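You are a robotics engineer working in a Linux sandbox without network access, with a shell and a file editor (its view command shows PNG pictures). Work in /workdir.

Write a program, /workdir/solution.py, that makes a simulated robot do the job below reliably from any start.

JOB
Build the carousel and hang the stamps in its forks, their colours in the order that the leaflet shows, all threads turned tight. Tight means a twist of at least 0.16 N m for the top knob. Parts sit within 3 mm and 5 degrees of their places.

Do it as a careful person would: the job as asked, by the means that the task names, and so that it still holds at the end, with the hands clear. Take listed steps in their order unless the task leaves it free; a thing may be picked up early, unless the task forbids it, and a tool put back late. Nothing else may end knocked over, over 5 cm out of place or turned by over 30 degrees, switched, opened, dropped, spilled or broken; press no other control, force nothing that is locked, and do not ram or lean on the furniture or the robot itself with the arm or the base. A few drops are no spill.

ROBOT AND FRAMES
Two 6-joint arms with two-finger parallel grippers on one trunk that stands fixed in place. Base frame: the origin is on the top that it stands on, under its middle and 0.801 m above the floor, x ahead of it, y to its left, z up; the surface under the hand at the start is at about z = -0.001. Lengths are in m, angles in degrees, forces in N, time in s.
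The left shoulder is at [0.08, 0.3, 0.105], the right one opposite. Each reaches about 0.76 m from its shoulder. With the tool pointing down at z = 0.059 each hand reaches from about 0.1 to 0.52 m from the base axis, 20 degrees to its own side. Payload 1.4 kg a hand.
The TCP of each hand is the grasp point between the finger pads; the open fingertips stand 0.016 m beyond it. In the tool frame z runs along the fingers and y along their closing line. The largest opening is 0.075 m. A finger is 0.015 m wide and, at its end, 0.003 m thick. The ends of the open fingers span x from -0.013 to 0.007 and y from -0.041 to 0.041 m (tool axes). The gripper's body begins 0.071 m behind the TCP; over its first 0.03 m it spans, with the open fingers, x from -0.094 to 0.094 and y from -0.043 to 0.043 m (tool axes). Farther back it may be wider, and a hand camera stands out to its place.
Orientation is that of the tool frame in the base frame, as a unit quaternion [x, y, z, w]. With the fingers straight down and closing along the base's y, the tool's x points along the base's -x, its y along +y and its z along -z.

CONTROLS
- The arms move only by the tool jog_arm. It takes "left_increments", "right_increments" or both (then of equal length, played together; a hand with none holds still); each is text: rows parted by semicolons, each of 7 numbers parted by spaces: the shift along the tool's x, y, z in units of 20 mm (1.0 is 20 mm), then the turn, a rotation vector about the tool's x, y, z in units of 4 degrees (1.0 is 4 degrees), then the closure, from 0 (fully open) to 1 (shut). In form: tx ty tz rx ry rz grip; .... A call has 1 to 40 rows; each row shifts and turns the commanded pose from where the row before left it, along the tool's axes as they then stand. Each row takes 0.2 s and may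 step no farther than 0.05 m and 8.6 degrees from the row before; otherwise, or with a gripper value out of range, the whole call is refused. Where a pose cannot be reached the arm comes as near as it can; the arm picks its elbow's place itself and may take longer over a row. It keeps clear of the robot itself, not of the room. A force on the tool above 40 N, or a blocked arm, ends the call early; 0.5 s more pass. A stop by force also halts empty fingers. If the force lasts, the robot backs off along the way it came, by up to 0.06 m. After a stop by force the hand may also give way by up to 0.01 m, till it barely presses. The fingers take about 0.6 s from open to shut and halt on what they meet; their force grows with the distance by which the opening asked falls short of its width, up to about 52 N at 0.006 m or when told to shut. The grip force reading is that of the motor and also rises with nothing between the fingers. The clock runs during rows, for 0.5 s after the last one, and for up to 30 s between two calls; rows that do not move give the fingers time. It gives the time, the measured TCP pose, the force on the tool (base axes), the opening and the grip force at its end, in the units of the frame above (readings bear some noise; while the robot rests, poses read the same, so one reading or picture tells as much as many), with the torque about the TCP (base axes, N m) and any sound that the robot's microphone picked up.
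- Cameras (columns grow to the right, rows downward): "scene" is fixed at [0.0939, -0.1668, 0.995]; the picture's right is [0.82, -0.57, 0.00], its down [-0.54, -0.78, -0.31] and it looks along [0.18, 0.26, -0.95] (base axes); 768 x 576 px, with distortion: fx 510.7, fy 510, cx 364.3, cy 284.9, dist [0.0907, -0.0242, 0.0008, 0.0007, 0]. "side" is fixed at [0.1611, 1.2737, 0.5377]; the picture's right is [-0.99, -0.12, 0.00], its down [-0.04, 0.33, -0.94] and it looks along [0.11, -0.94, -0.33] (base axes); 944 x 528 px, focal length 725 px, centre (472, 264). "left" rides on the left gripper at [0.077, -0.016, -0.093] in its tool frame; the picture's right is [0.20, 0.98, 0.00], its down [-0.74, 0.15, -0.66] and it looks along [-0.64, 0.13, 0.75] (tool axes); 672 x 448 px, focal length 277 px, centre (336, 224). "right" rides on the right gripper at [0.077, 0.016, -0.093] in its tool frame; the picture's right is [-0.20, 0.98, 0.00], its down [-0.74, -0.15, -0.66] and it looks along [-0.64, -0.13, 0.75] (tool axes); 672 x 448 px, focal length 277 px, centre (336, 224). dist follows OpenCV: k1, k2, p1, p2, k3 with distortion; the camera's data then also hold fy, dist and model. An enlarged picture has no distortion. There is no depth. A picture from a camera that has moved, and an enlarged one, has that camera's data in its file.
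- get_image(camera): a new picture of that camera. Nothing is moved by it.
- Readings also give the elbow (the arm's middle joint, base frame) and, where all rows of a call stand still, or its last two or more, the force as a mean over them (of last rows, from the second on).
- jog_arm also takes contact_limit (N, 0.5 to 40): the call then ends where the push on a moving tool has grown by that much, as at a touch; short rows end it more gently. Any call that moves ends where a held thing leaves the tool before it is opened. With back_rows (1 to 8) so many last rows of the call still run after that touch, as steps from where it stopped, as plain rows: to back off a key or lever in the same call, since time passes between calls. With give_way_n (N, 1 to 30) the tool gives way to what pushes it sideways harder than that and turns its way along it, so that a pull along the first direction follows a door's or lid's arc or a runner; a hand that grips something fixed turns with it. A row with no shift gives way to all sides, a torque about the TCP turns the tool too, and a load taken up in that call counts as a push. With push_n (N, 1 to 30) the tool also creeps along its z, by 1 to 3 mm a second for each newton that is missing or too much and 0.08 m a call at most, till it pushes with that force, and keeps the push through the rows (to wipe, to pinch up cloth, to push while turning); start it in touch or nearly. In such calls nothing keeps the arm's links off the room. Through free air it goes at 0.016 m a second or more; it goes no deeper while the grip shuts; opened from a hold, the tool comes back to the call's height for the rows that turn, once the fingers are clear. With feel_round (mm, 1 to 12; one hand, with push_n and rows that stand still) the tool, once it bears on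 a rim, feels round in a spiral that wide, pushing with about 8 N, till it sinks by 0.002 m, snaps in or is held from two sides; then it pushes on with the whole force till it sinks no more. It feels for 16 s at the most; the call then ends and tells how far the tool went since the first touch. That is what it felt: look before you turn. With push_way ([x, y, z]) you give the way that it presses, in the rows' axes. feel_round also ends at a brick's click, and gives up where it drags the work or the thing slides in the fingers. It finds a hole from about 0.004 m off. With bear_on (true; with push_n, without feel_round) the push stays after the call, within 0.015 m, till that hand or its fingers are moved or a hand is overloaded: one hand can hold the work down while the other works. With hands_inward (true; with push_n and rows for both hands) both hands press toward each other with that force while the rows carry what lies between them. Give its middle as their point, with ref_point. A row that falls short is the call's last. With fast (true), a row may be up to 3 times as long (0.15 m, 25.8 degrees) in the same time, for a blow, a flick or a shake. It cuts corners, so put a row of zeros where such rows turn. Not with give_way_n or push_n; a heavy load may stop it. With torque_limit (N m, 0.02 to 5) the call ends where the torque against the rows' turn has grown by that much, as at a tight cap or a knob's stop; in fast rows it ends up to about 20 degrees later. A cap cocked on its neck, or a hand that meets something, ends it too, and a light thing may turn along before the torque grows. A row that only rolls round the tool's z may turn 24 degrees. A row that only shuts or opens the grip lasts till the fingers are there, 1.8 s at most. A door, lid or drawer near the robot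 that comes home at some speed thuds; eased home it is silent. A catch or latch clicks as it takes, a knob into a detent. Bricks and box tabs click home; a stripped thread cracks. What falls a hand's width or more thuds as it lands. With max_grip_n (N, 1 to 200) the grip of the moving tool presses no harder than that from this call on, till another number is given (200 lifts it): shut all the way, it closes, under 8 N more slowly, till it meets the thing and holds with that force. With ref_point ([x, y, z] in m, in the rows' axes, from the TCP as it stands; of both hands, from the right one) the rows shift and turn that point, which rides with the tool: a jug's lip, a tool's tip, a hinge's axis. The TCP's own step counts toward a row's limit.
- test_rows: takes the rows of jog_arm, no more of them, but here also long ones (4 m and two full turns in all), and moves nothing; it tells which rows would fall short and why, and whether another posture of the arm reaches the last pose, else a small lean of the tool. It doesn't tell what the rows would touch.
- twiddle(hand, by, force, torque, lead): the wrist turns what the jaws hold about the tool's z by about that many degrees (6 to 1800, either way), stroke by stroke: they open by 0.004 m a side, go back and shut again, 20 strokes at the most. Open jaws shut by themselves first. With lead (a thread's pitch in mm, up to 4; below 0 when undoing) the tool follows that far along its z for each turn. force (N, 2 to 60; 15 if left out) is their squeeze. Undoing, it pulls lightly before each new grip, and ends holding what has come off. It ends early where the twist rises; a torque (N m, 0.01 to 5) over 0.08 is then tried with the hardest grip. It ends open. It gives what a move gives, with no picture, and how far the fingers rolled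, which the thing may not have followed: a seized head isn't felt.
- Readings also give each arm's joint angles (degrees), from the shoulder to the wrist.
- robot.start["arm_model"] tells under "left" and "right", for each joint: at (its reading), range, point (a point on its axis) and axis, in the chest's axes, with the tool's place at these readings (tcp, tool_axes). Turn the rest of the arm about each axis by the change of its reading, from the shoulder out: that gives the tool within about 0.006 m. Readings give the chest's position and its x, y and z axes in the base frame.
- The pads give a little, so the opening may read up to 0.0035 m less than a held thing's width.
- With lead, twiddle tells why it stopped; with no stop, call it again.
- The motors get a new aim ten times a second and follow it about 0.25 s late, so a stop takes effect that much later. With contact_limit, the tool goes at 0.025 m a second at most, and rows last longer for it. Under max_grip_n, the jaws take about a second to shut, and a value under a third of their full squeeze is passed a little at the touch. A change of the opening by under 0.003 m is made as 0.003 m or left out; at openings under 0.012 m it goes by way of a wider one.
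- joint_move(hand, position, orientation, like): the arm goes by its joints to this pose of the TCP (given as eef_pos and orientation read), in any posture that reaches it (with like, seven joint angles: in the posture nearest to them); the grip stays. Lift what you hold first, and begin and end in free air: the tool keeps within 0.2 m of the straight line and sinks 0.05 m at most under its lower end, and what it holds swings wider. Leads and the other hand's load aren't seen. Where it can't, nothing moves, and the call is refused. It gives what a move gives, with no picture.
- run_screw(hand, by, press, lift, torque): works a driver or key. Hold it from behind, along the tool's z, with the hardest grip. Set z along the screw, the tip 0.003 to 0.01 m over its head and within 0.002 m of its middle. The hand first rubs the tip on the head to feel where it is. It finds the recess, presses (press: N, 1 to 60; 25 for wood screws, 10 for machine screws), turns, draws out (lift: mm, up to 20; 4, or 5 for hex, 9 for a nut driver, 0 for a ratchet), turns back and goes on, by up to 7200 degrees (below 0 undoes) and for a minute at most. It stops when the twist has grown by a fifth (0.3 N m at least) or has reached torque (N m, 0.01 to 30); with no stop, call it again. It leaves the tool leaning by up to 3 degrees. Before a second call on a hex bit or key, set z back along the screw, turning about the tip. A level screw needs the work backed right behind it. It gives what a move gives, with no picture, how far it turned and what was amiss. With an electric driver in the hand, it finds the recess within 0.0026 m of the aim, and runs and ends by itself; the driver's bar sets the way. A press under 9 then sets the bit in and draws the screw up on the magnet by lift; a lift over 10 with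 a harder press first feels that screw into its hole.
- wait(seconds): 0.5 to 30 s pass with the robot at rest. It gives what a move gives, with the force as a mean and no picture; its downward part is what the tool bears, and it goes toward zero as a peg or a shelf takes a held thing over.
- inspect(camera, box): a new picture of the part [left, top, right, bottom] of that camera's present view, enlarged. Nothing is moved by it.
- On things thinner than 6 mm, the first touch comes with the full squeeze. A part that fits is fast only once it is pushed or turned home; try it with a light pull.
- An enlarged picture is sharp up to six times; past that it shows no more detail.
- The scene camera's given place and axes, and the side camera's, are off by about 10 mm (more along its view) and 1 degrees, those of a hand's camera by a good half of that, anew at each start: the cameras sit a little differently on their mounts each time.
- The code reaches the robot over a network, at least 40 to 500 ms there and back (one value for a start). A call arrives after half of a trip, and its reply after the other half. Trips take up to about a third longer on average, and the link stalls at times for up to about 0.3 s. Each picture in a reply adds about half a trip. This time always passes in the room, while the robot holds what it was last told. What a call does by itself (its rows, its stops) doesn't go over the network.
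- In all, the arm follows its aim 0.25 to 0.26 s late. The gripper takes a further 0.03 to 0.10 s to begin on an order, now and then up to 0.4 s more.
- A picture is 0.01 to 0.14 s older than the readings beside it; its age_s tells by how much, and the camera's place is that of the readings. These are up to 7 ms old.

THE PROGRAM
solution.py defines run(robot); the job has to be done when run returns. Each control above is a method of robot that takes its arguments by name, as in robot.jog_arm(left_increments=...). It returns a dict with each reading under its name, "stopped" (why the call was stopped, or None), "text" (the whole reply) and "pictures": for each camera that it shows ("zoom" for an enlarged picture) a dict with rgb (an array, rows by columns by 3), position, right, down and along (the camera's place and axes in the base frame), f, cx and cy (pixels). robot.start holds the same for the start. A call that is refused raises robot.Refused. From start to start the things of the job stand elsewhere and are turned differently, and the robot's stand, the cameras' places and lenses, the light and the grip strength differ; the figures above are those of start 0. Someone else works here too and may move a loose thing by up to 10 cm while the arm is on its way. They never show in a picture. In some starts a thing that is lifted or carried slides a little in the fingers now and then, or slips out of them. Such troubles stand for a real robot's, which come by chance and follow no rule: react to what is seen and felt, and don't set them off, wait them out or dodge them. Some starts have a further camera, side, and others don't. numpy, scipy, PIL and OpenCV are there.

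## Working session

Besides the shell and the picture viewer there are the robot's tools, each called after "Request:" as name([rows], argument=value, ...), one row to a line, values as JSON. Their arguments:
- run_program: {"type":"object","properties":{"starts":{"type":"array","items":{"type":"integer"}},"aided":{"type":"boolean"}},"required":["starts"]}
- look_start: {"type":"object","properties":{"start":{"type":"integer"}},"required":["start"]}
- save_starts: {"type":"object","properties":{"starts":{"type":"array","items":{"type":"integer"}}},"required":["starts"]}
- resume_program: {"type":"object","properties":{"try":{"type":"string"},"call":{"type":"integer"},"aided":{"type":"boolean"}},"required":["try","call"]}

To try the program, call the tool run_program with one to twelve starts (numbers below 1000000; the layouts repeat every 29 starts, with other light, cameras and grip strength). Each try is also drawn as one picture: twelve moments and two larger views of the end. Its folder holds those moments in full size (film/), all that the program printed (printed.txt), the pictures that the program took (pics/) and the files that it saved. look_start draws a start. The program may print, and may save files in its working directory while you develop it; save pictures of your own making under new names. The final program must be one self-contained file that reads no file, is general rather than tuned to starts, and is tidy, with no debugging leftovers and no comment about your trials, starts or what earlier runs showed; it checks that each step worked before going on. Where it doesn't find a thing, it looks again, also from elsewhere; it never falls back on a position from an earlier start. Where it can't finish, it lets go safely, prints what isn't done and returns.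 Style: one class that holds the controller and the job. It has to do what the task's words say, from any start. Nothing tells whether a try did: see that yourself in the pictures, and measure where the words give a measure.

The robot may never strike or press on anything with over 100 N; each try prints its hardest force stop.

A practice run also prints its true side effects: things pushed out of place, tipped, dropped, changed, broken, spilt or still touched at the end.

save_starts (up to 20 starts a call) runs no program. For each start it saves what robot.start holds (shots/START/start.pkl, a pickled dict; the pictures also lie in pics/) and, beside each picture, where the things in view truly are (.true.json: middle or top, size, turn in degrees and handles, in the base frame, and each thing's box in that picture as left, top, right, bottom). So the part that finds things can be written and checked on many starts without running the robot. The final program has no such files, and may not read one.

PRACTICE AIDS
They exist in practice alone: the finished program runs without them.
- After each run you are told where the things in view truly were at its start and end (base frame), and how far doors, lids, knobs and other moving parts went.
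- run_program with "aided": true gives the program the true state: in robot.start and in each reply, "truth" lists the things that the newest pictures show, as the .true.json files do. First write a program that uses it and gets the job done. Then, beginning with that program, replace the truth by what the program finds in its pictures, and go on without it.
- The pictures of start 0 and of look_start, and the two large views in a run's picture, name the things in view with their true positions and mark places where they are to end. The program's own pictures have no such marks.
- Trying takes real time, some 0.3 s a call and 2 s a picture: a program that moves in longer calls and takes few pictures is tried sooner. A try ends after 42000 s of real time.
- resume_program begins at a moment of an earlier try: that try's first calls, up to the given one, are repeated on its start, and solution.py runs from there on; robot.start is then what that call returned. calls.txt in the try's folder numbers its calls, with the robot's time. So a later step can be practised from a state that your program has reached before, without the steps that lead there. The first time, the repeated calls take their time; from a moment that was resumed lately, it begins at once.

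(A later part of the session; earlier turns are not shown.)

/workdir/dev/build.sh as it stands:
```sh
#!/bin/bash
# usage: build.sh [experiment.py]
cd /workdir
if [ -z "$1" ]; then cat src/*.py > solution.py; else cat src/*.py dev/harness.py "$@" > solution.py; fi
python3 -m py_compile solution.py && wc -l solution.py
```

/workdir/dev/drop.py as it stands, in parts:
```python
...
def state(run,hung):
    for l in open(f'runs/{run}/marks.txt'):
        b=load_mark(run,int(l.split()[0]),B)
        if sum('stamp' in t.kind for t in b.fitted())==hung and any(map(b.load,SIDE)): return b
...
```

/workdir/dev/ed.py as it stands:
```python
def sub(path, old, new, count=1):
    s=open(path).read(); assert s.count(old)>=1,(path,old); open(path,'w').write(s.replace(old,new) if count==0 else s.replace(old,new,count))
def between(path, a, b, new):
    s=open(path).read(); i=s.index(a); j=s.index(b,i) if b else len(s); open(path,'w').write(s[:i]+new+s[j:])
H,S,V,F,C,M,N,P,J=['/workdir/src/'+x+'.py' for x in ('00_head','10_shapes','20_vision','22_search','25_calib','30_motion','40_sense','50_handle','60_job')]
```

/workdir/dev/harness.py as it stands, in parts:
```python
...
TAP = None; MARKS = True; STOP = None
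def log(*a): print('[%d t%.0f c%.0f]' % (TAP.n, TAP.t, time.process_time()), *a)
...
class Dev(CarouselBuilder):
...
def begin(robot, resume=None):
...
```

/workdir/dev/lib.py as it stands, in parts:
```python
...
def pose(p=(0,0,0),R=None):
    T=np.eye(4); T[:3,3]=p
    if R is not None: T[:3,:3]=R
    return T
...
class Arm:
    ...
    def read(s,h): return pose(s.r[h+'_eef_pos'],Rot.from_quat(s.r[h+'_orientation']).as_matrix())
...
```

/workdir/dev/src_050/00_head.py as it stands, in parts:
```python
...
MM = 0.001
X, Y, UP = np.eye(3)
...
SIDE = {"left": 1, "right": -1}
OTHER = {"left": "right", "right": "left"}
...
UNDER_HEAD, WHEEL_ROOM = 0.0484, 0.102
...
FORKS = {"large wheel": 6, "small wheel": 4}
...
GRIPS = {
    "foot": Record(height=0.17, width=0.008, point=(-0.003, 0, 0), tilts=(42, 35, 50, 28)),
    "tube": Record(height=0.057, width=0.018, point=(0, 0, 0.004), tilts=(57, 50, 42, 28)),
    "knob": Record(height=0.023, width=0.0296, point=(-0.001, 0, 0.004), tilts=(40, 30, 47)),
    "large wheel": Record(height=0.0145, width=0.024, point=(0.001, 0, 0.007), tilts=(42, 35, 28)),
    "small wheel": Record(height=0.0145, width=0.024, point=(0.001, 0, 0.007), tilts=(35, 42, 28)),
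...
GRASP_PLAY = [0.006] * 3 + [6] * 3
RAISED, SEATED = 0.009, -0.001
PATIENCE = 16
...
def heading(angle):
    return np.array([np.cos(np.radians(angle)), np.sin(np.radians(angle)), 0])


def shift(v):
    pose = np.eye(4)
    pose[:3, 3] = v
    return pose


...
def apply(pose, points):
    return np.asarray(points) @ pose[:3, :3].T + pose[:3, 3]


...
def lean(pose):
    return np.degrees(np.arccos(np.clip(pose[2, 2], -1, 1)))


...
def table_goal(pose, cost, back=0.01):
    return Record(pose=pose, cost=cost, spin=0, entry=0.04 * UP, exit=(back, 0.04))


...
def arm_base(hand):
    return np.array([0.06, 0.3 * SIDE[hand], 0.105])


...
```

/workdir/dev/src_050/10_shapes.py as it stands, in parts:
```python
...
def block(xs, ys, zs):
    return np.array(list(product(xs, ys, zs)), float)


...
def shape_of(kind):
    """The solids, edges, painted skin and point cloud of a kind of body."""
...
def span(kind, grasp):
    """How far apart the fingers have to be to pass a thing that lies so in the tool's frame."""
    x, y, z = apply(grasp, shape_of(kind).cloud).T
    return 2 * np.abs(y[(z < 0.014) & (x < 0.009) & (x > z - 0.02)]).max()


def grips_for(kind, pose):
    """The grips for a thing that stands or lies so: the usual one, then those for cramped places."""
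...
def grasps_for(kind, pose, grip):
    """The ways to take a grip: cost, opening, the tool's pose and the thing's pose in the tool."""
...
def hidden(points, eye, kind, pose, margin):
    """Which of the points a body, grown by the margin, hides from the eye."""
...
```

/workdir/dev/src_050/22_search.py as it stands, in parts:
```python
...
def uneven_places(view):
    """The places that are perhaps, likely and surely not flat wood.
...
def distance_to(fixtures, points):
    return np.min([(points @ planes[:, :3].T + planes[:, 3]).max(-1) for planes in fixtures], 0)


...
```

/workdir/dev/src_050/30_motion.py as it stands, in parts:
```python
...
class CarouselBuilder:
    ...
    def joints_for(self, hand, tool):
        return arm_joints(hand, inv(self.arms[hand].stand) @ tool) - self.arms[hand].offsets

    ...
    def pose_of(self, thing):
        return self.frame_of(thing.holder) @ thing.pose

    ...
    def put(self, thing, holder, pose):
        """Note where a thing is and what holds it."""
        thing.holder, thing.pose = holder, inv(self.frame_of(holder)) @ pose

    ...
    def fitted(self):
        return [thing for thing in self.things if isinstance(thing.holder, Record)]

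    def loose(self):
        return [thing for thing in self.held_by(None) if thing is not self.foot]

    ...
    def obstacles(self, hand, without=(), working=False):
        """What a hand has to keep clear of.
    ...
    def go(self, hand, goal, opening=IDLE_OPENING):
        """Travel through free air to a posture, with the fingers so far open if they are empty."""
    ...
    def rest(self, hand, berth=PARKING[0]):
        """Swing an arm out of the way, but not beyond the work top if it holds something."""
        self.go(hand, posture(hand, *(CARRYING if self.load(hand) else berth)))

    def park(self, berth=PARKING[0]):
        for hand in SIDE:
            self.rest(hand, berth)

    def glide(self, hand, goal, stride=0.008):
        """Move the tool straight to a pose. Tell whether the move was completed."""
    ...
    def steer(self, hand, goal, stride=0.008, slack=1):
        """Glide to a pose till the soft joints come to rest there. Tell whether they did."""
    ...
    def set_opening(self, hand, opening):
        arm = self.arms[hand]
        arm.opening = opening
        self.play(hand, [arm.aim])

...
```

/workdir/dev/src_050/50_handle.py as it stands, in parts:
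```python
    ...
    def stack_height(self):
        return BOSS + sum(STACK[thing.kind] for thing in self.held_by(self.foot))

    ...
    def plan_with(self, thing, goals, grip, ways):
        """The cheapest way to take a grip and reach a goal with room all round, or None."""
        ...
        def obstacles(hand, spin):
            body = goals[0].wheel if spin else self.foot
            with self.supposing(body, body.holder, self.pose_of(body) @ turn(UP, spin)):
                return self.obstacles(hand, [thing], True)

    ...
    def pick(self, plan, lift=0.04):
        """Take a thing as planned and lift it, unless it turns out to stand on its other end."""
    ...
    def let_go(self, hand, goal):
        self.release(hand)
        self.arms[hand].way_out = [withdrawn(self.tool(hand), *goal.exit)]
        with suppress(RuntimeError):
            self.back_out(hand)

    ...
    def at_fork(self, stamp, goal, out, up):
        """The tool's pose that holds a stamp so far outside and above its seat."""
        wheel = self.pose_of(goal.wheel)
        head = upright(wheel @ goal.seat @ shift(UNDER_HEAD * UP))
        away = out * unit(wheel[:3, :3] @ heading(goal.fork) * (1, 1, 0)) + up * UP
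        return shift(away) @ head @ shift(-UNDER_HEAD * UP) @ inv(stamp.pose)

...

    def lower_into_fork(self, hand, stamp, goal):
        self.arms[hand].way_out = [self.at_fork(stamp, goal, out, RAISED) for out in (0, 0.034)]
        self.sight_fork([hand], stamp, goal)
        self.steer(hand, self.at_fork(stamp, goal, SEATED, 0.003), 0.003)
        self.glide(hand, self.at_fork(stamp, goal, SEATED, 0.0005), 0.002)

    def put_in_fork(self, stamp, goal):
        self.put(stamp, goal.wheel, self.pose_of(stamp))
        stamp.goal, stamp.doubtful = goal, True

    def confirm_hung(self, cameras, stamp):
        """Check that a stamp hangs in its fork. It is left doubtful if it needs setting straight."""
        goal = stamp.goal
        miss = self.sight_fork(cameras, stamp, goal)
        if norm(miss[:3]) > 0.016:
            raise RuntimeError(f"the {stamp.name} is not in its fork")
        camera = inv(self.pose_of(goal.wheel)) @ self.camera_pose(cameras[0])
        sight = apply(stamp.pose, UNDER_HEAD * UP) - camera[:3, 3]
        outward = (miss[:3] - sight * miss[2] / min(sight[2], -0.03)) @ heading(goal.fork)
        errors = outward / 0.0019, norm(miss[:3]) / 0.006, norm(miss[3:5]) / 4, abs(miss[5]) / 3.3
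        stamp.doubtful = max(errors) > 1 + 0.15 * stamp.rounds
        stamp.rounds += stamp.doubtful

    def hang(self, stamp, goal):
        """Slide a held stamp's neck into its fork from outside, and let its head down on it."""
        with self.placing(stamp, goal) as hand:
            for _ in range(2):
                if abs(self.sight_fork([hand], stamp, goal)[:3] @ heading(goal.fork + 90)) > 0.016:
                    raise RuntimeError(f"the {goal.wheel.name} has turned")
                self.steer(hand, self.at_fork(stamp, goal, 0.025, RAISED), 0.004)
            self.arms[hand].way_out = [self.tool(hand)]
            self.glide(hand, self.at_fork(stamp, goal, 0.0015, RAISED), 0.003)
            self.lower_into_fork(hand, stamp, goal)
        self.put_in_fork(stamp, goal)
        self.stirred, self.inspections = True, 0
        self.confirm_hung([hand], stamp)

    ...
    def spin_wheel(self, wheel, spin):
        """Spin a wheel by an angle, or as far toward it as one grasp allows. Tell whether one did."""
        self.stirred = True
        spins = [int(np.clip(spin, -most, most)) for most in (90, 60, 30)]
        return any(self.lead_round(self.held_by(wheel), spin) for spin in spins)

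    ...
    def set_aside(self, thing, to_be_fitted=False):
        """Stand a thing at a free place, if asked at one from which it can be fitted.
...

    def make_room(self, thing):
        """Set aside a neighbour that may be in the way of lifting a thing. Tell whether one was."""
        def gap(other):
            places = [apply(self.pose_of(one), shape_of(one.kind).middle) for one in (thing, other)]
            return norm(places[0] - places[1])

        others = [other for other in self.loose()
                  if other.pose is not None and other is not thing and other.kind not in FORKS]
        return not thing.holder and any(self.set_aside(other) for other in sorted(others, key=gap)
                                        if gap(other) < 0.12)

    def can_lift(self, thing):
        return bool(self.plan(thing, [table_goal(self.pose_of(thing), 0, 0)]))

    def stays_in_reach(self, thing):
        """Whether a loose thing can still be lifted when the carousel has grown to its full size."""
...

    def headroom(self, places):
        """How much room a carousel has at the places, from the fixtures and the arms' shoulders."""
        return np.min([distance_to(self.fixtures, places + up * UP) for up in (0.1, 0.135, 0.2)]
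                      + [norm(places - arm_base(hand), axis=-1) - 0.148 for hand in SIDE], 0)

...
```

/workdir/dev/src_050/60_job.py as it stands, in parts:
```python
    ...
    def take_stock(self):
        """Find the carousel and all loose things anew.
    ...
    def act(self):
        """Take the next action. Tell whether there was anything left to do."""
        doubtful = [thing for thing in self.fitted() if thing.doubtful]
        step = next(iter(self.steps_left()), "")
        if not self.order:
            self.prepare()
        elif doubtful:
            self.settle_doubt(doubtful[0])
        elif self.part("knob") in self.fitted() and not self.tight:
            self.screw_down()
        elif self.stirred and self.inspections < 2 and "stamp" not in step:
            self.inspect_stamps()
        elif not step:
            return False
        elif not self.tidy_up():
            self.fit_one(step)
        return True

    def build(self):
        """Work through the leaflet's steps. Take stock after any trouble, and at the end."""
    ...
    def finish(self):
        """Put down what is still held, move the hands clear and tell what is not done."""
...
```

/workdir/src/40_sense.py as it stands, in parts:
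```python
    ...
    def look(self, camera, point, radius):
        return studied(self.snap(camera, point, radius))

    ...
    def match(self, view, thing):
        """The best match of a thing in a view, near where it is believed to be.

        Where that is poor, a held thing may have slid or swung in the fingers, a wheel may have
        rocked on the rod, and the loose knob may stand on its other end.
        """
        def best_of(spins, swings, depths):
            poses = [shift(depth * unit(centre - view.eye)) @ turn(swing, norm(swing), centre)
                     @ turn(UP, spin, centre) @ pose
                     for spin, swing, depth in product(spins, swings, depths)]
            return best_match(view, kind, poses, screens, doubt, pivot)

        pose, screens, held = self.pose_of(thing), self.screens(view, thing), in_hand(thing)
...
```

```bash
cd /workdir && python - <<'E'
exec(open('dev/ed.py').read())
sub(H,'RAISED, SEATED = 0.009, -0.001','RAISED, SEATED = 0.009, -0.0025')
sub(P,'''    def lower_into_fork(self, hand, stamp, goal):
''','''    def lower_into_fork(self, hand, stamp, goal):
        """Bring a held stamp's neck up against the inner end of its fork, and its head down on it."""
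''')
sub(P,'self.at_fork(stamp, goal, SEATED, 0.0005)','self.at_fork(stamp, goal, SEATED - MM, 0.0005)')
sub(P,'1 + 0.15 * stamp.rounds','1 + 0.1 * stamp.rounds')
sub(P,'''        self.put(stamp, goal.wheel, self.pose_of(stamp))
        stamp.goal, stamp.doubtful = goal, True''','''        self.put(stamp, goal.wheel, self.pose_of(stamp))
        stamp.goal, stamp.doubtful, self.stirred = goal, True, True''')
sub(P,'        self.stirred, self.inspections = True, 0\n','        self.inspections = 0\n')
sub(P,'''        self.stirred = True
        spins =''','''        spins =''')
sub(J,'self.inspections < 2','self.inspections < 3')
sub(P,'''                return self.obstacles(hand, [thing], True)''','''                return self.obstacles(hand, [thing] + self.fitted() * (thing is self.foot), True)''')
between(P,'    def make_room(','    def can_lift(','''    def make_room(self, thing):
        """Move the carousel or a neighbour away from a loose thing. Tell whether one was moved."""
        if thing.holder:
            return False
        others = [other for other in self.loose() if other.pose is not None]
        places = [apply(other.pose, shape_of(other.kind).middle) * (1, 1, 0) for other in others]
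        place = places[others.index(thing)]
        if norm(place - self.foot.pose[:3, 3]) < 1.25 * WHEEL_ROOM:
            self.shift_foot(places)
            return True
        gaps = norm(places - place, axis=1)
        return any(self.set_aside(others[k]) for k in gaps.argsort()[1:]
                   if gaps[k] < 0.12 and others[k].kind not in FORKS)

''')
between(P,'    def headroom(',None,'''    def headroom(self, places, neighbours=()):
        """How much room a carousel has at the places, from fixtures, shoulders and neighbours."""
        return np.min([distance_to(self.fixtures, places + up * UP) for up in (0.1, 0.135, 0.2)]
                      + [norm(places - arm_base(hand), axis=-1) - 0.148 for hand in SIDE]
                      + [norm(places - neighbour, axis=-1) - 0.015 for neighbour in neighbours], 0)

    def foot_goals(self, neighbours):
        """The best places near the foot that look flat and have room for the wheels."""
        here, ticks = self.foot.pose[:3, 3], np.linspace(-0.1, 0.1, 21)
        self.park()
        view, grid = self.look("scene", here, 0.2), here + block(ticks, ticks, [0])
        uneven = uneven_places(view)[2]
        for thing in [self.foot] + self.fitted():
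            uneven = uneven[~hidden(uneven, view.eye, thing.kind, self.pose_of(thing), 0.008)]
        bumps = cKDTree(uneven).query_ball_point(grid, 0.066, return_length=True)
        lack = np.maximum(1.3 * WHEEL_ROOM - self.headroom(grid, neighbours), 0)
        costs = np.sqrt(bumps) + lack / 0.004 + norm(grid - here, axis=1) / 0.02
        return [table_goal(shift(grid[k]), costs[k], 0.04) for k in costs.argsort()[:8]]

    def shift_foot(self, neighbours=()):
        """Take the carousel by its rod or its tight knob, and stand it where it has more room."""
        foot, here = self.foot, self.foot.pose[:3, 3]
        grip = grips_for("knob" if self.tight else "foot", foot.pose)[0]
        grip.height = max(GRIPS["foot"].height, self.stack_height() + GRIPS["knob"].height)
        ways = grasps_for("foot", foot.pose, grip)
        plan = self.plan_with(foot, self.foot_goals(neighbours), grip, ways)
        if plan is None:
            raise RuntimeError("the foot is cramped and cannot be moved")
        try:
            self.pick(plan, 0.012)
            tool = shift(plan.goal.pose[:3, 3] - here) @ plan.tool
            self.steer(plan.hand, shift(0.003 * UP) @ tool, 0.004)
            self.glide(plan.hand, shift(-0.003 * UP) @ tool, 0.002)
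        finally:
            place = apply(self.tool(plan.hand), grip.point) if foot.holder else foot.pose[:3, 3]
            self.let_go(plan.hand, plan.goal)
            foot.pose = shift(place * (1, 1, 0))
        self.take_stock()
''')
sub(N,'''        Where that is poor, a held thing may have slid or swung in the fingers, a wheel may have
        rocked on the rod, and the loose knob may stand on its other end.''','''        Where that is poor, a held thing may have slid, spun or swung in the fingers, a wheel may
        have rocked on the rod, and the loose knob may stand on its other end.''')
E
cat > dev/e17.py <<'E'
import resource
RESUME = None
PATIENCE = 12
_hang = Dev.hang
def hang(s, stamp, goal):
    n = sum('stamp' in t.kind for t in s.fitted()); done = vars(s).setdefault('done', set())
    if n in (4, 5, 8) and n not in done:
        done.add(n); hand = stamp.holder; s.rest(OTHER[hand])
        s.go(hand, s.joints_for(hand, shift(goal.entry) @ goal.pose @ inv(stamp.pose)))
        log('SOUND inject', stamp.name, (s.pose_of(stamp)[:3, 3] * 1000).round()); s.set_opening(hand, 0.05)
    _hang(s, stamp, goal)
    if n in (2, 7) and n not in done:
        done.add(n); p = s.foot.pose[:3, 3] * (1, 1, 0) + 0.1 * heading(180 if n == 2 else 0); log('FORCED SHIFT'); s.shift_foot([p] + [apply(o.pose, shape_of(o.kind).middle) * (1, 1, 0) for o in s.loose()])
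Dev.hang = hang
_shift = Dev.shift_foot
def shift_foot(s, *a):
    try: _shift(s, *a)
    finally: log('SHIFTED', (s.foot.pose[:3, 3] * 1000).round(), [t['centre'] for t in TAP.truth if t['name'] in ('carousel foot', 'large wheel', 'top knob')])
Dev.shift_foot = shift_foot
def run(robot):
    b = begin(robot, RESUME)
    try:
        b.build(); b.finish()
    except Exception: traceback.print_exc(file=sys.stdout)
    log('END', resource.getrusage(resource.RUSAGE_SELF).ru_maxrss // 1024, 'MB')
E
cat > /tmp/sf.py <<'E'
exec(open('dev/drop.py').read().split("if __name__")[0])
for run in ('049_start47','049_start50','049_start51','049_start53'):
    for hung in (3,8):
        b=state(run,hung); t=next(filter(None,map(b.load,SIDE))); t.holder=None; t.pose=None; foot=b.foot
        grip = grips_for("knob" if b.tight else "foot", foot.pose)[0]
        grip.height = max(GRIPS["foot"].height, b.stack_height() + GRIPS["knob"].height)
        p=b.plan_with(foot,[table_goal(shift([0.04,0,0])@foot.pose,0,0.04)],grip,grasps_for('foot',foot.pose,grip))
        print(run,hung,p and (p.hand,round(p.cost,1),p.tool[:3,3]*1000,round(180-lean(p.tool))))
E
python /tmp/sf.py; dev/build.sh dev/e17.py
```

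```text
049_start47 3 ('right', np.float64(0.0), array([278.15,  82.78, 167.88]), 42)
049_start47 8 ('left', np.float64(0.0), array([284.55,  94.15, 219.41]), 40)
049_start50 3 ('left', np.float64(0.0), array([299.57, 208.82, 167.87]), 42)
049_start50 8 ('left', np.float64(0.0), array([304.26, 216.24, 219.23]), 40)
049_start51 3 ('left', np.float64(0.0), array([272.22, 148.83, 167.9 ]), 42)
049_start51 8 ('left', np.float64(0.0), array([277.95, 152.53, 219.16]), 40)
049_start53 3 ('left', np.float64(0.0), array([361.91, 208.37, 167.9 ]), 42)
2700 solution.pyTraceback (most recent call last):
  File "/tmp/sf.py", line 7, in <module>
    p=b.plan_with(foot,[table_goal(shift([0.04,0,0])@foot.pose,0,0.04)],grip,grasps_for('foot',foot.pose,grip))
                                                                             ~~~~~~~~~~^^^^^^^^^^^^^^^^^^^^^^^
  File "src", line 481, in grasps_for
  File "src", line 449, in span
    return umr_maximum(a, axis, None, out, keepdims, initial, where)
ValueError: zero-size array to reduction operation maximum which has no identity
```

```bash
cd /workdir && python - <<'E'
exec(open('dev/ed.py').read())
sub(S,'(x > z - 0.02)]).max()','(x > z - 0.02)]).max(initial=0)')
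E
python /tmp/sf.py | tail -1; dev/build.sh dev/e17.py
```

```text
049_start53 8 ('left', np.float64(0.0), array([365.56, 209.07, 219.32]), 40)
2700 solution.py
```

Request:
run_program(starts=[28,54,55,47,51], aided=true)

```text
start 28: the program ran to its end; ended at 2672 s after 3105 calls; force stops 0; side effects: none; picture: runs/052_start28/film.png
truly, at the start (base frame, m): carousel foot middle [0.271, 0.063, 0.095], turned -72.0 degrees; spacer tube middle [0.218, -0.237, 0.026], turned 174.0 degrees; large wheel middle [0.348, -0.105, 0.009], turned -80.0 degrees; office stamp middle [0.216, 0.303, 0.034], turned -90.0 degrees; office stamp middle [0.301, 0.368, 0.034], turned -80.0 degrees; office stamp middle [0.221, 0.427, 0.034], turned -80.0 degrees; office stamp middle [0.154, 0.415, 0.034], turned -80.0 degrees; office stamp middle [0.286, 0.283, 0.034], turned -81.0 degrees; office stamp middle [0.306, 0.223, 0.034], turned -164.0 degrees; spacer tube middle [0.312, -0.287, 0.034], turned -80.0 degrees; small wheel middle [0.405, -0.254, 0.009], turned -80.0 degrees; office stamp middle [0.214, 0.374, 0.034], turned 39.0 degrees; office stamp middle [0.276, 0.449, 0.034], turned -43.0 degrees; office stamp middle [0.266, 0.334, 0.034], turned 8.0 degrees; top knob middle [0.227, -0.135, 0.017], turned -91.0 degrees; leaflet riser middle [0.551, 0.131, 0.06], turned -84.0 degrees
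truly, at the end (base frame, m): carousel foot middle [0.438, 0.314, 0.095], turned -138.0 degrees; spacer tube middle [0.438, 0.314, 0.048], turned 105.0 degrees; large wheel middle [0.438, 0.314, 0.091], turned 14.0 degrees; office stamp middle [0.489, 0.263, 0.071], turned 84.0 degrees; office stamp middle [0.507, 0.331, 0.071], turned 100.0 degrees; office stamp middle [0.246, 0.034, 0.004], turned -169.0 degrees; office stamp middle [0.388, 0.365, 0.071], turned 97.0 degrees; office stamp middle [0.347, -0.253, 0.034], turned 110.0 degrees; office stamp middle [0.418, 0.245, 0.071], turned 12.0 degrees; spacer tube middle [0.438, 0.314, 0.134], turned -95.0 degrees; small wheel middle [0.438, 0.314, 0.177], turned -136.0 degrees; office stamp middle [0.214, 0.374, 0.034], turned 39.0 degrees; office stamp middle [0.508, 0.368, 0.004], turned -112.0 degrees; office stamp middle [0.167, -0.194, 0.026], turned 121.0 degrees; office stamp middle [0.266, 0.334, 0.034], turned 8.0 degrees; top knob middle [0.438, 0.314, 0.203], turned -116.0 degrees
truly, parts that move: punch lever turns from 0 (shut) to 60 (open) degrees: -0 at the start, -0 to -0 on the way, -0 at the end

start 54: the program ran to its end; ended at 864 s after 1144 calls; force stops 0; side effects: none; picture: runs/052_start54/film.png
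truly, at the start (base frame, m): carousel foot middle [0.329, 0.16, 0.095], turned 154.0 degrees; spacer tube middle [0.175, 0.003, 0.026], turned 71.0 degrees; large wheel middle [0.333, -0.031, 0.009], turned -89.0 degrees; office stamp middle [0.296, 0.371, 0.034], turned -89.0 degrees; office stamp middle [0.362, 0.444, 0.034], turned -89.0 degrees; office stamp middle [0.293, 0.515, 0.034], turned -89.0 degrees; office stamp middle [0.225, 0.514, 0.034], turned -89.0 degrees; office stamp middle [0.233, 0.426, 0.034], turned -113.0 degrees; office stamp middle [0.384, 0.283, 0.034], turned -99.0 degrees; spacer tube middle [0.277, -0.146, 0.034], turned -67.0 degrees; small wheel middle [0.384, -0.216, 0.009], turned 90.0 degrees; office stamp middle [0.361, 0.516, 0.034], turned -89.0 degrees; office stamp middle [0.291, 0.466, 0.034], turned -165.0 degrees; office stamp middle [0.229, 0.298, 0.034], turned -89.0 degrees; office stamp middle [0.349, 0.393, 0.034], turned -74.0 degrees; top knob middle [0.176, 0.132, 0.009], turned -133.0 degrees
truly, at the end (base frame, m): carousel foot middle [0.316, 0.147, 0.095], turned 160.0 degrees; spacer tube middle [0.316, 0.147, 0.048], turned 136.0 degrees; large wheel middle [0.316, 0.147, 0.091], turned 127.0 degrees; office stamp middle [0.359, 0.09, 0.071], turned 36.0 degrees; office stamp middle [0.387, 0.155, 0.071], turned 97.0 degrees; office stamp middle [0.344, 0.212, 0.071], turned 156.0 degrees; office stamp middle [0.273, 0.203, 0.071], turned -142.0 degrees; office stamp middle [0.436, 0.237, 0.004], turned -29.0 degrees; office stamp middle [0.288, 0.082, 0.071], turned -25.0 degrees; spacer tube middle [0.277, -0.145, 0.034], turned -67.0 degrees; small wheel middle [0.384, -0.215, 0.009], turned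 90.0 degrees; office stamp middle [0.361, 0.516, 0.034], turned -89.0 degrees; office stamp middle [0.291, 0.466, 0.034], turned -165.0 degrees; office stamp middle [0.229, 0.298, 0.034], turned -89.0 degrees; office stamp middle [0.349, 0.393, 0.034], turned -74.0 degrees; top knob middle [0.176, 0.132, 0.009], turned -133.0 degrees

start 55: the program ran to its end; ended at 1652 s after 2317 calls; force stops 0; side effects: none; picture: runs/052_start55/film.png
truly, at the start (base frame, m): carousel foot middle [0.379, 0.091, 0.094], turned 171.0 degrees; spacer tube middle [0.184, -0.099, 0.025], turned -127.0 degrees; large wheel middle [0.337, -0.094, 0.008], turned -105.0 degrees; office stamp middle [0.469, 0.408, 0.033], turned 161.0 degrees; office stamp middle [0.452, 0.297, 0.033], turned -89.0 degrees; office stamp middle [0.404, 0.436, 0.033], turned 2.0 degrees; office stamp middle [0.355, 0.476, 0.033], turned -103.0 degrees; office stamp middle [0.391, 0.369, 0.033], turned -15.0 degrees; office stamp middle [0.375, 0.251, 0.033], turned -103.0 degrees; spacer tube middle [0.242, -0.186, 0.033], turned 173.0 degrees; small wheel middle [0.326, -0.253, 0.008], turned -105.0 degrees; office stamp middle [0.447, 0.356, 0.033], turned -35.0 degrees; office stamp middle [0.339, 0.406, 0.033], turned -103.0 degrees; office stamp middle [0.46, 0.132, 0.002], turned 26.0 degrees; office stamp middle [0.467, 0.468, 0.033], turned 137.0 degrees; top knob middle [0.21, 0.088, 0.007], turned 72.0 degrees
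truly, at the end (base frame, m): carousel foot middle [0.391, 0.093, 0.094], turned 171.0 degrees; spacer tube middle [0.391, 0.093, 0.047], turned -22.0 degrees; large wheel middle [0.391, 0.092, 0.09], turned 118.0 degrees; office stamp middle [0.425, 0.029, 0.07], turned -152.0 degrees; office stamp middle [0.462, 0.089, 0.07], turned 89.0 degrees; office stamp middle [0.429, 0.154, 0.07], turned 151.0 degrees; office stamp middle [0.359, 0.156, 0.07], turned -153.0 degrees; office stamp middle [0.41, 0.146, 0.011], turned -163.0 degrees; office stamp middle [0.353, 0.033, 0.07], turned -33.0 degrees; spacer tube middle [0.241, -0.186, 0.033], turned 173.0 degrees; small wheel middle [0.326, -0.253, 0.008], turned -105.0 degrees; office stamp middle [0.447, 0.356, 0.033], turned -35.0 degrees; office stamp middle [0.339, 0.406, 0.033], turned -103.0 degrees; office stamp middle [0.228, 0.477, 0.025], turned 149.0 degrees; office stamp middle [0.467, 0.468, 0.033], turned 137.0 degrees; top knob middle [0.21, 0.088, 0.007], turned 72.0 degrees

start 47: the program ran to its end; ended at 3355 s after 2743 calls; force stops 0; side effects: none; picture: runs/052_start47/film.png
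truly, at the start (base frame, m): carousel foot middle [0.284, 0.087, 0.097], turned 124.0 degrees; spacer tube middle [0.166, -0.005, 0.028], turned -125.0 degrees; large wheel middle [0.298, -0.118, 0.011], turned -104.0 degrees; office stamp middle [0.405, 0.279, 0.036], turned -180.0 degrees; office stamp middle [0.457, 0.345, 0.036], turned -139.0 degrees; office stamp middle [0.389, 0.434, 0.036], turned -15.0 degrees; office stamp middle [0.334, 0.436, 0.036], turned -104.0 degrees; office stamp middle [0.358, 0.349, 0.036], turned 97.0 degrees; office stamp middle [0.473, 0.123, 0.005], turned -136.0 degrees; spacer tube middle [0.243, -0.246, 0.036], turned 131.0 degrees; small wheel middle [0.32, -0.312, 0.011], turned -15.0 degrees; office stamp middle [0.466, 0.403, 0.036], turned -104.0 degrees; office stamp middle [0.303, 0.332, 0.036], turned 107.0 degrees; office stamp middle [0.282, 0.226, 0.036], turned -104.0 degrees; office stamp middle [0.344, 0.285, 0.036], turned -129.0 degrees; top knob middle [0.157, -0.222, 0.018], turned 97.0 degrees
truly, at the end (base frame, m): carousel foot middle [0.381, 0.026, 0.097], turned 97.0 degrees; spacer tube middle [0.381, 0.026, 0.05], turned -68.0 degrees; large wheel middle [0.381, 0.026, 0.093], turned 81.0 degrees; office stamp middle [0.392, 0.096, 0.073], turned 172.0 degrees; office stamp middle [0.326, 0.07, 0.073], turned 50.0 degrees; office stamp middle [0.315, 0.0, 0.073], turned -70.0 degrees; office stamp middle [0.37, -0.046, 0.073], turned -9.0 degrees; office stamp middle [0.436, -0.019, 0.073], turned -129.0 degrees; office stamp middle [0.447, 0.051, 0.073], turned 112.0 degrees; spacer tube middle [0.381, 0.026, 0.136], turned 127.0 degrees; small wheel middle [0.381, 0.026, 0.179], turned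 -125.0 degrees; office stamp middle [0.415, 0.003, 0.159], turned 57.0 degrees; office stamp middle [0.404, 0.058, 0.159], turned -35.0 degrees; office stamp middle [0.348, 0.049, 0.159], turned -123.0 degrees; office stamp middle [0.359, -0.008, 0.159], turned -37.0 degrees; top knob middle [0.381, 0.026, 0.205], turned 102.0 degrees

start 51: the program ran to its end; ended at 1779 s after 1820 calls; force stops 0; side effects: none; picture: runs/052_start51/film.png
truly, at the start (base frame, m): carousel foot middle [0.282, 0.146, 0.099], turned -95.0 degrees; spacer tube middle [0.169, 0.105, 0.03], turned -40.0 degrees; large wheel middle [0.315, -0.039, 0.013], turned -90.0 degrees; office stamp middle [0.312, 0.384, 0.038], turned -91.0 degrees; office stamp middle [0.351, 0.436, 0.038], turned -90.0 degrees; office stamp middle [0.264, 0.477, 0.038], turned -169.0 degrees; office stamp middle [0.215, 0.507, 0.038], turned -90.0 degrees; office stamp middle [0.216, 0.363, 0.038], turned -90.0 degrees; office stamp middle [0.391, 0.246, 0.03], turned -128.0 degrees; spacer tube middle [0.227, -0.203, 0.038], turned 70.0 degrees; small wheel middle [0.317, -0.222, 0.013], turned -176.0 degrees; office stamp middle [0.328, 0.499, 0.038], turned 18.0 degrees; office stamp middle [0.215, 0.435, 0.038], turned -90.0 degrees; office stamp middle [0.216, 0.291, 0.038], turned -90.0 degrees; office stamp middle [0.259, 0.382, 0.038], turned -159.0 degrees; top knob middle [0.194, -0.037, 0.02], turned -165.0 degrees
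truly, at the end (base frame, m): carousel foot middle [0.325, 0.132, 0.099], turned -149.0 degrees; spacer tube middle [0.325, 0.131, 0.052], turned -111.0 degrees; large wheel middle [0.326, 0.131, 0.095], turned 65.0 degrees; office stamp middle [0.255, 0.125, 0.075], turned -84.0 degrees; office stamp middle [0.296, 0.067, 0.075], turned -26.0 degrees; office stamp middle [0.366, 0.072, 0.075], turned -144.0 degrees; office stamp middle [0.397, 0.137, 0.075], turned 94.0 degrees; office stamp middle [0.355, 0.196, 0.075], turned -27.0 degrees; office stamp middle [0.285, 0.19, 0.075], turned 35.0 degrees; spacer tube middle [0.326, 0.132, 0.138], turned 4.0 degrees; small wheel middle [0.325, 0.131, 0.181], turned 24.0 degrees; office stamp middle [0.341, 0.094, 0.161], turned 23.0 degrees; office stamp middle [0.363, 0.147, 0.161], turned 111.0 degrees; office stamp middle [0.308, 0.167, 0.161], turned -157.0 degrees; office stamp middle [0.287, 0.115, 0.161], turned 112.0 degrees; top knob middle [0.325, 0.132, 0.207], turned 97.0 degrees
```

```bash
cd /workdir && ls runs | tail -8 && wc -l src/*.py && for s in 28 54 55; do echo == $s; wc -l runs/052_start$s/log.txt; grep -n -E "FORCED|SHIFTED|inject" runs/052_start$s/log.txt | head -30; tail -5 runs/052_start$s/printed.txt; done
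```

```text
051_start56
051_start57
051_start73
052_start28
052_start47
052_start51
052_start54
052_start55
   301 src/00_head.py
   205 src/10_shapes.py
   197 src/20_vision.py
   365 src/22_search.py
   130 src/25_calib.py
   304 src/30_motion.py
   268 src/40_sense.py
   579 src/50_handle.py
   199 src/60_job.py
  2548 total
== 28
672 runs/052_start28/log.txt
78:[497 t464 c63] FORCED SHIFT
97:[547 t515 c70] SHIFTED [307.  46.  -1.] [[0.309, 0.054, 0.095], [0.309, 0.055, 0.091], [0.227, -0.135, 0.017]]
118:[675 t617 c77] SOUND inject yellow stamp [207.  73.  54.]
154:[842 t761 c92] SOUND inject green stamp [210.  11.  55.]
282:[1652 t1600 c182] FORCED SHIFT
308:[1714 t1656 c208] SHIFTED [310. -53.   0.] [[0.286, 0.02, 0.095], [0.286, 0.02, 0.091], [0.286, 0.02, 0.203]]
== 54
315 runs/052_start54/log.txt
71:[425 t432 c62] FORCED SHIFT
91:[471 t476 c67] SHIFTED [361. 140.  -1.] [[0.359, 0.143, 0.095], [0.359, 0.143, 0.092], [0.176, 0.132, 0.009]]
112:[591 t570 c75] SOUND inject blue stamp [357. 246.  52.]
162:[745 t706 c97] SHIFTED [318. 145.  -1.] [[0.316, 0.147, 0.095], [0.316, 0.147, 0.091], [0.176, 0.132, 0.009]]
== 55
450 runs/052_start55/log.txt
103:[816 t589 c81] FORCED SHIFT
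122:[866 t636 c87] SHIFTED [388.  97.  -2.] [[0.391, 0.093, 0.094], [0.391, 0.093, 0.09], [0.21, 0.088, 0.007]]
143:[952 t737 c96] SOUND inject blue stamp [394. 204.  53.]
```

```bash
cd /workdir && cat src/60_job.py
```

```text
    # --------------------------------------------------------------------- the job

    def prepare(self):
        """Calibrate, read the leaflet and find the kit."""
        points = self.calibrate()
        self.machines = machines_in(self.look("scene", 0.4 * X, 0.7))
        self.order = self.read_leaflet(points)
        for wheel, colours in self.order.items():
            for colour in colours:
                self.new_thing(wheel.replace("wheel", "stamp"), colour)
        for kind, paint in PARTS:
            self.new_thing(kind, paint)
        self.take_stock()

    def shows(self, view, thing):
        """Whether a view shows a thing where it is believed to be; None if that place is hidden."""
        match = self.match(view, thing)
        painted = has_its_paint(view, thing, match.pose, self.screens(view, thing))
        return painted and bool(match.score > SEEN)

    def find_turn(self, view, wheel):
        """Turn the belief about a wheel till it, with its stamps, agrees best with a view."""
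        def merit(angle):
            with self.supposing(wheel, self.foot, self.pose_of(wheel) @ turn(UP, angle)):
                guesses = [(thing, *rough_match(view, thing.kind, self.pose_of(thing), (), 0.004))
                           for thing in [wheel] + self.held_by(wheel)]
            return 0.1 * (abs(angle) < 20) + sum(score * (1 + bool(has_its_paint(view, thing, pose)))
                                                 for thing, score, pose in guesses)

        wheel.pose = upright(wheel.pose) @ turn(UP, max(range(-180, 180, 3), key=merit))

    def review_carousel(self):
        """Find the carousel and the turn of its wheels anew. Return what seems gone from it."""
        wheels = [thing for thing in self.fitted() if thing.kind in FORKS]
        for _ in range(2):
            middle = apply(self.foot.pose, 0.1 * UP)
            view = self.look("scene", middle, 0.125)
            for wheel in wheels:
                self.find_turn(view, wheel)
            seen = self.measure(["scene"], None, [self.foot] + wheels, middle, 0.125)
            if seen or not self.find(self.foot, self.tiles()):
                break
            self.foot.pose = shift(self.foot.pose[:3, 3] * (1, 1, 0))
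        return [thing for thing in self.fitted() if (thing.doubtful and not self.shows(view, thing))
                or ("stamp" in thing.kind and self.shows(view, thing) is False)]

    def outlooks(self):
        """Sets of views of the work top: the scene camera's, then those of the hands' cameras."""
        for berth in PARKING:
            self.park(berth)
            yield self.tiles()
        for hand, outward in product(SIDE, (55, 20, -15, -50)):
            self.rest(OTHER[hand])
            postures = [posture(hand, outward, *shape) for shape in OUTLOOKS]
            joints = next((joints for joints in postures if self.route(hand, joints)
                           and self.clearance(hand, joints, self.obstacles(hand)) > 0.03), None)
            if joints is not None and not self.load(hand):
                self.go(hand, joints, FULL_OPENING)
                base, way = arm_base(hand) * (1, 1, 0), heading(outward * SIDE[hand])
                yield [self.look(hand, base + reach * way, 0.15) for reach in (0.2, 0.33, 0.48)]

    def take_stock(self):
        """Find the carousel and all loose things anew.

        A thing that is hidden counts as being where it was last seen, unless it was missed there.
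        """
        self.park()
        before = {thing.number: thing.pose for thing in self.known()
                  if not (thing.holder or thing.misses) and thing.pose[2, 3] < BOARD + PEGS}
        sought = self.loose() + self.review_carousel()
        for thing in self.loose():
            thing.pose = None
        for views in self.outlooks():
            sought = [thing for thing in sought if not self.find(thing, views)]
            for thing in list(sought):
                pose = before.get(thing.number)
                if pose is not None and self.allows(thing, apply(pose, KINDS[thing.kind].spot * UP)):
                    thing.pose = pose
                    sought.remove(thing)
            if views[0].camera == "scene":
                self.note_pegs(views)
            if all(thing.holder and not thing.doubtful for thing in sought):
                break
        for thing in sought:
            thing.misses = thing.misses[-1:]
        self.unseen, self.floor, self.caution = sought, PEGS, 0
        self.unchecked = sorted(self.known(), key=lambda thing: not is_lying(thing.pose))

    def steps_left(self):
        steps = list(STEPS)
        for thing in self.fitted():
            steps.remove(thing.kind)
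        return steps

    def fit_one(self, kind):
        """Take the next action that brings a thing of a kind nearer to its place."""
        things = [thing for thing in self.known() if thing.kind == kind and thing not in self.fitted()]
        loads = list(filter(None, map(self.load, SIDE)))
        if not things:
            raise RuntimeError(f"a {kind} is nowhere to be seen")
        plans = [self.plan(thing, self.goals(thing)) for thing in loads or things if thing in things]
        plan = min(filter(None, plans), key=lambda plan: plan.cost, default=None)
        if plan is None:
            moved = any(self.set_aside(thing, thing in things) for thing in loads or things)
            if not (moved or any(map(self.make_room, loads or things))):
                raise RuntimeError(f"the {things[0].name} cannot be brought to its place")
        elif plan.goal.spin:
            if not self.spin_wheel(plan.goal.wheel, plan.goal.spin):
                raise RuntimeError(f"the {plan.goal.wheel.name} cannot be turned")
        elif not loads:
            self.pick(plan)
        elif kind in STACK:
            self.slide_on(plan.thing, plan.goal)
        else:
            self.hang(plan.thing, plan.goal)

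    def settle_doubt(self, thing):
        """Look again at a part on the rod, or set a hanging stamp straight."""
        if thing.kind in STACK:
            for hand in SIDE:
                self.watch(hand, self.rod_top())
            self.confirm_on_rod(list(SIDE), thing)
        else:
            self.straighten(thing)

    def tidy_up(self):
        """Move a thing that lies, is cramped or would get out of reach. Tell whether there was one."""
        while self.unchecked and not any(map(self.load, SIDE)):
            thing = self.unchecked.pop(0)
            if thing.holder or thing.kind in FORKS or thing.moves > 3:
                continue
            if thing is self.foot:
                if len(self.fitted()) < 2 and self.headroom(thing.pose[:3, 3]) < WHEEL_ROOM:
                    thing.moves += 1
                    self.shift_foot()
                    return True
            elif is_lying(thing.pose) or not self.stays_in_reach(thing):
                thing.moves += 1
                if self.set_aside(thing):
                    self.unchecked.insert(0, thing)
                    return True
        return False

    def act(self):
        """Take the next action. Tell whether there was anything left to do."""
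        doubtful = [thing for thing in self.fitted() if thing.doubtful]
        step = next(iter(self.steps_left()), "")
        if not self.order:
            self.prepare()
        elif doubtful:
            self.settle_doubt(doubtful[0])
        elif self.part("knob") in self.fitted() and not self.tight:
            self.screw_down()
        elif self.stirred and self.inspections < 3 and "stamp" not in step:
            self.inspect_stamps()
        elif not step:
            return False
        elif not self.tidy_up():
            self.fit_one(step)
        return True

    def build(self):
        """Work through the leaflet's steps. Take stock after any trouble, and at the end."""
        actions, unsure = Counter(), False
        while max(actions.values(), default=0) < PATIENCE:
            actions[len(self.steps_left())] += 1
            try:
                if unsure and self.order:
                    self.take_stock()
                busy = self.act()
                if unsure and not busy:
                    return
                unsure = not busy
            except self.troubles as trouble:
                print(f"Looking again: {trouble}.")
                unsure = True
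                for arm in self.arms.values():
                    arm.setbacks.append(arm.errand)

    def finish(self):
        """Put down what is still held, move the hands clear and tell what is not done."""
        for hand in SIDE:
            with suppress(*self.troubles):
                if self.load(hand):
                    self.set_aside(self.load(hand))
            with suppress(*self.troubles):
                self.rest(hand)
        undone = [f"{count} x {kind} not fitted" for kind, count in Counter(self.steps_left()).items()]
        undone += [f"the {thing.name} is not surely in its place" for thing in self.fitted()
                   if thing.doubtful or thing in self.unseen]
        undone += ["the knob is not tight"] * (not self.tight)
        print("Not done: " + "; ".join(undone) + "." if undone else "The carousel is built and filled.")


def run(robot):
    builder = CarouselBuilder(robot)
    builder.build()
    builder.finish()
```

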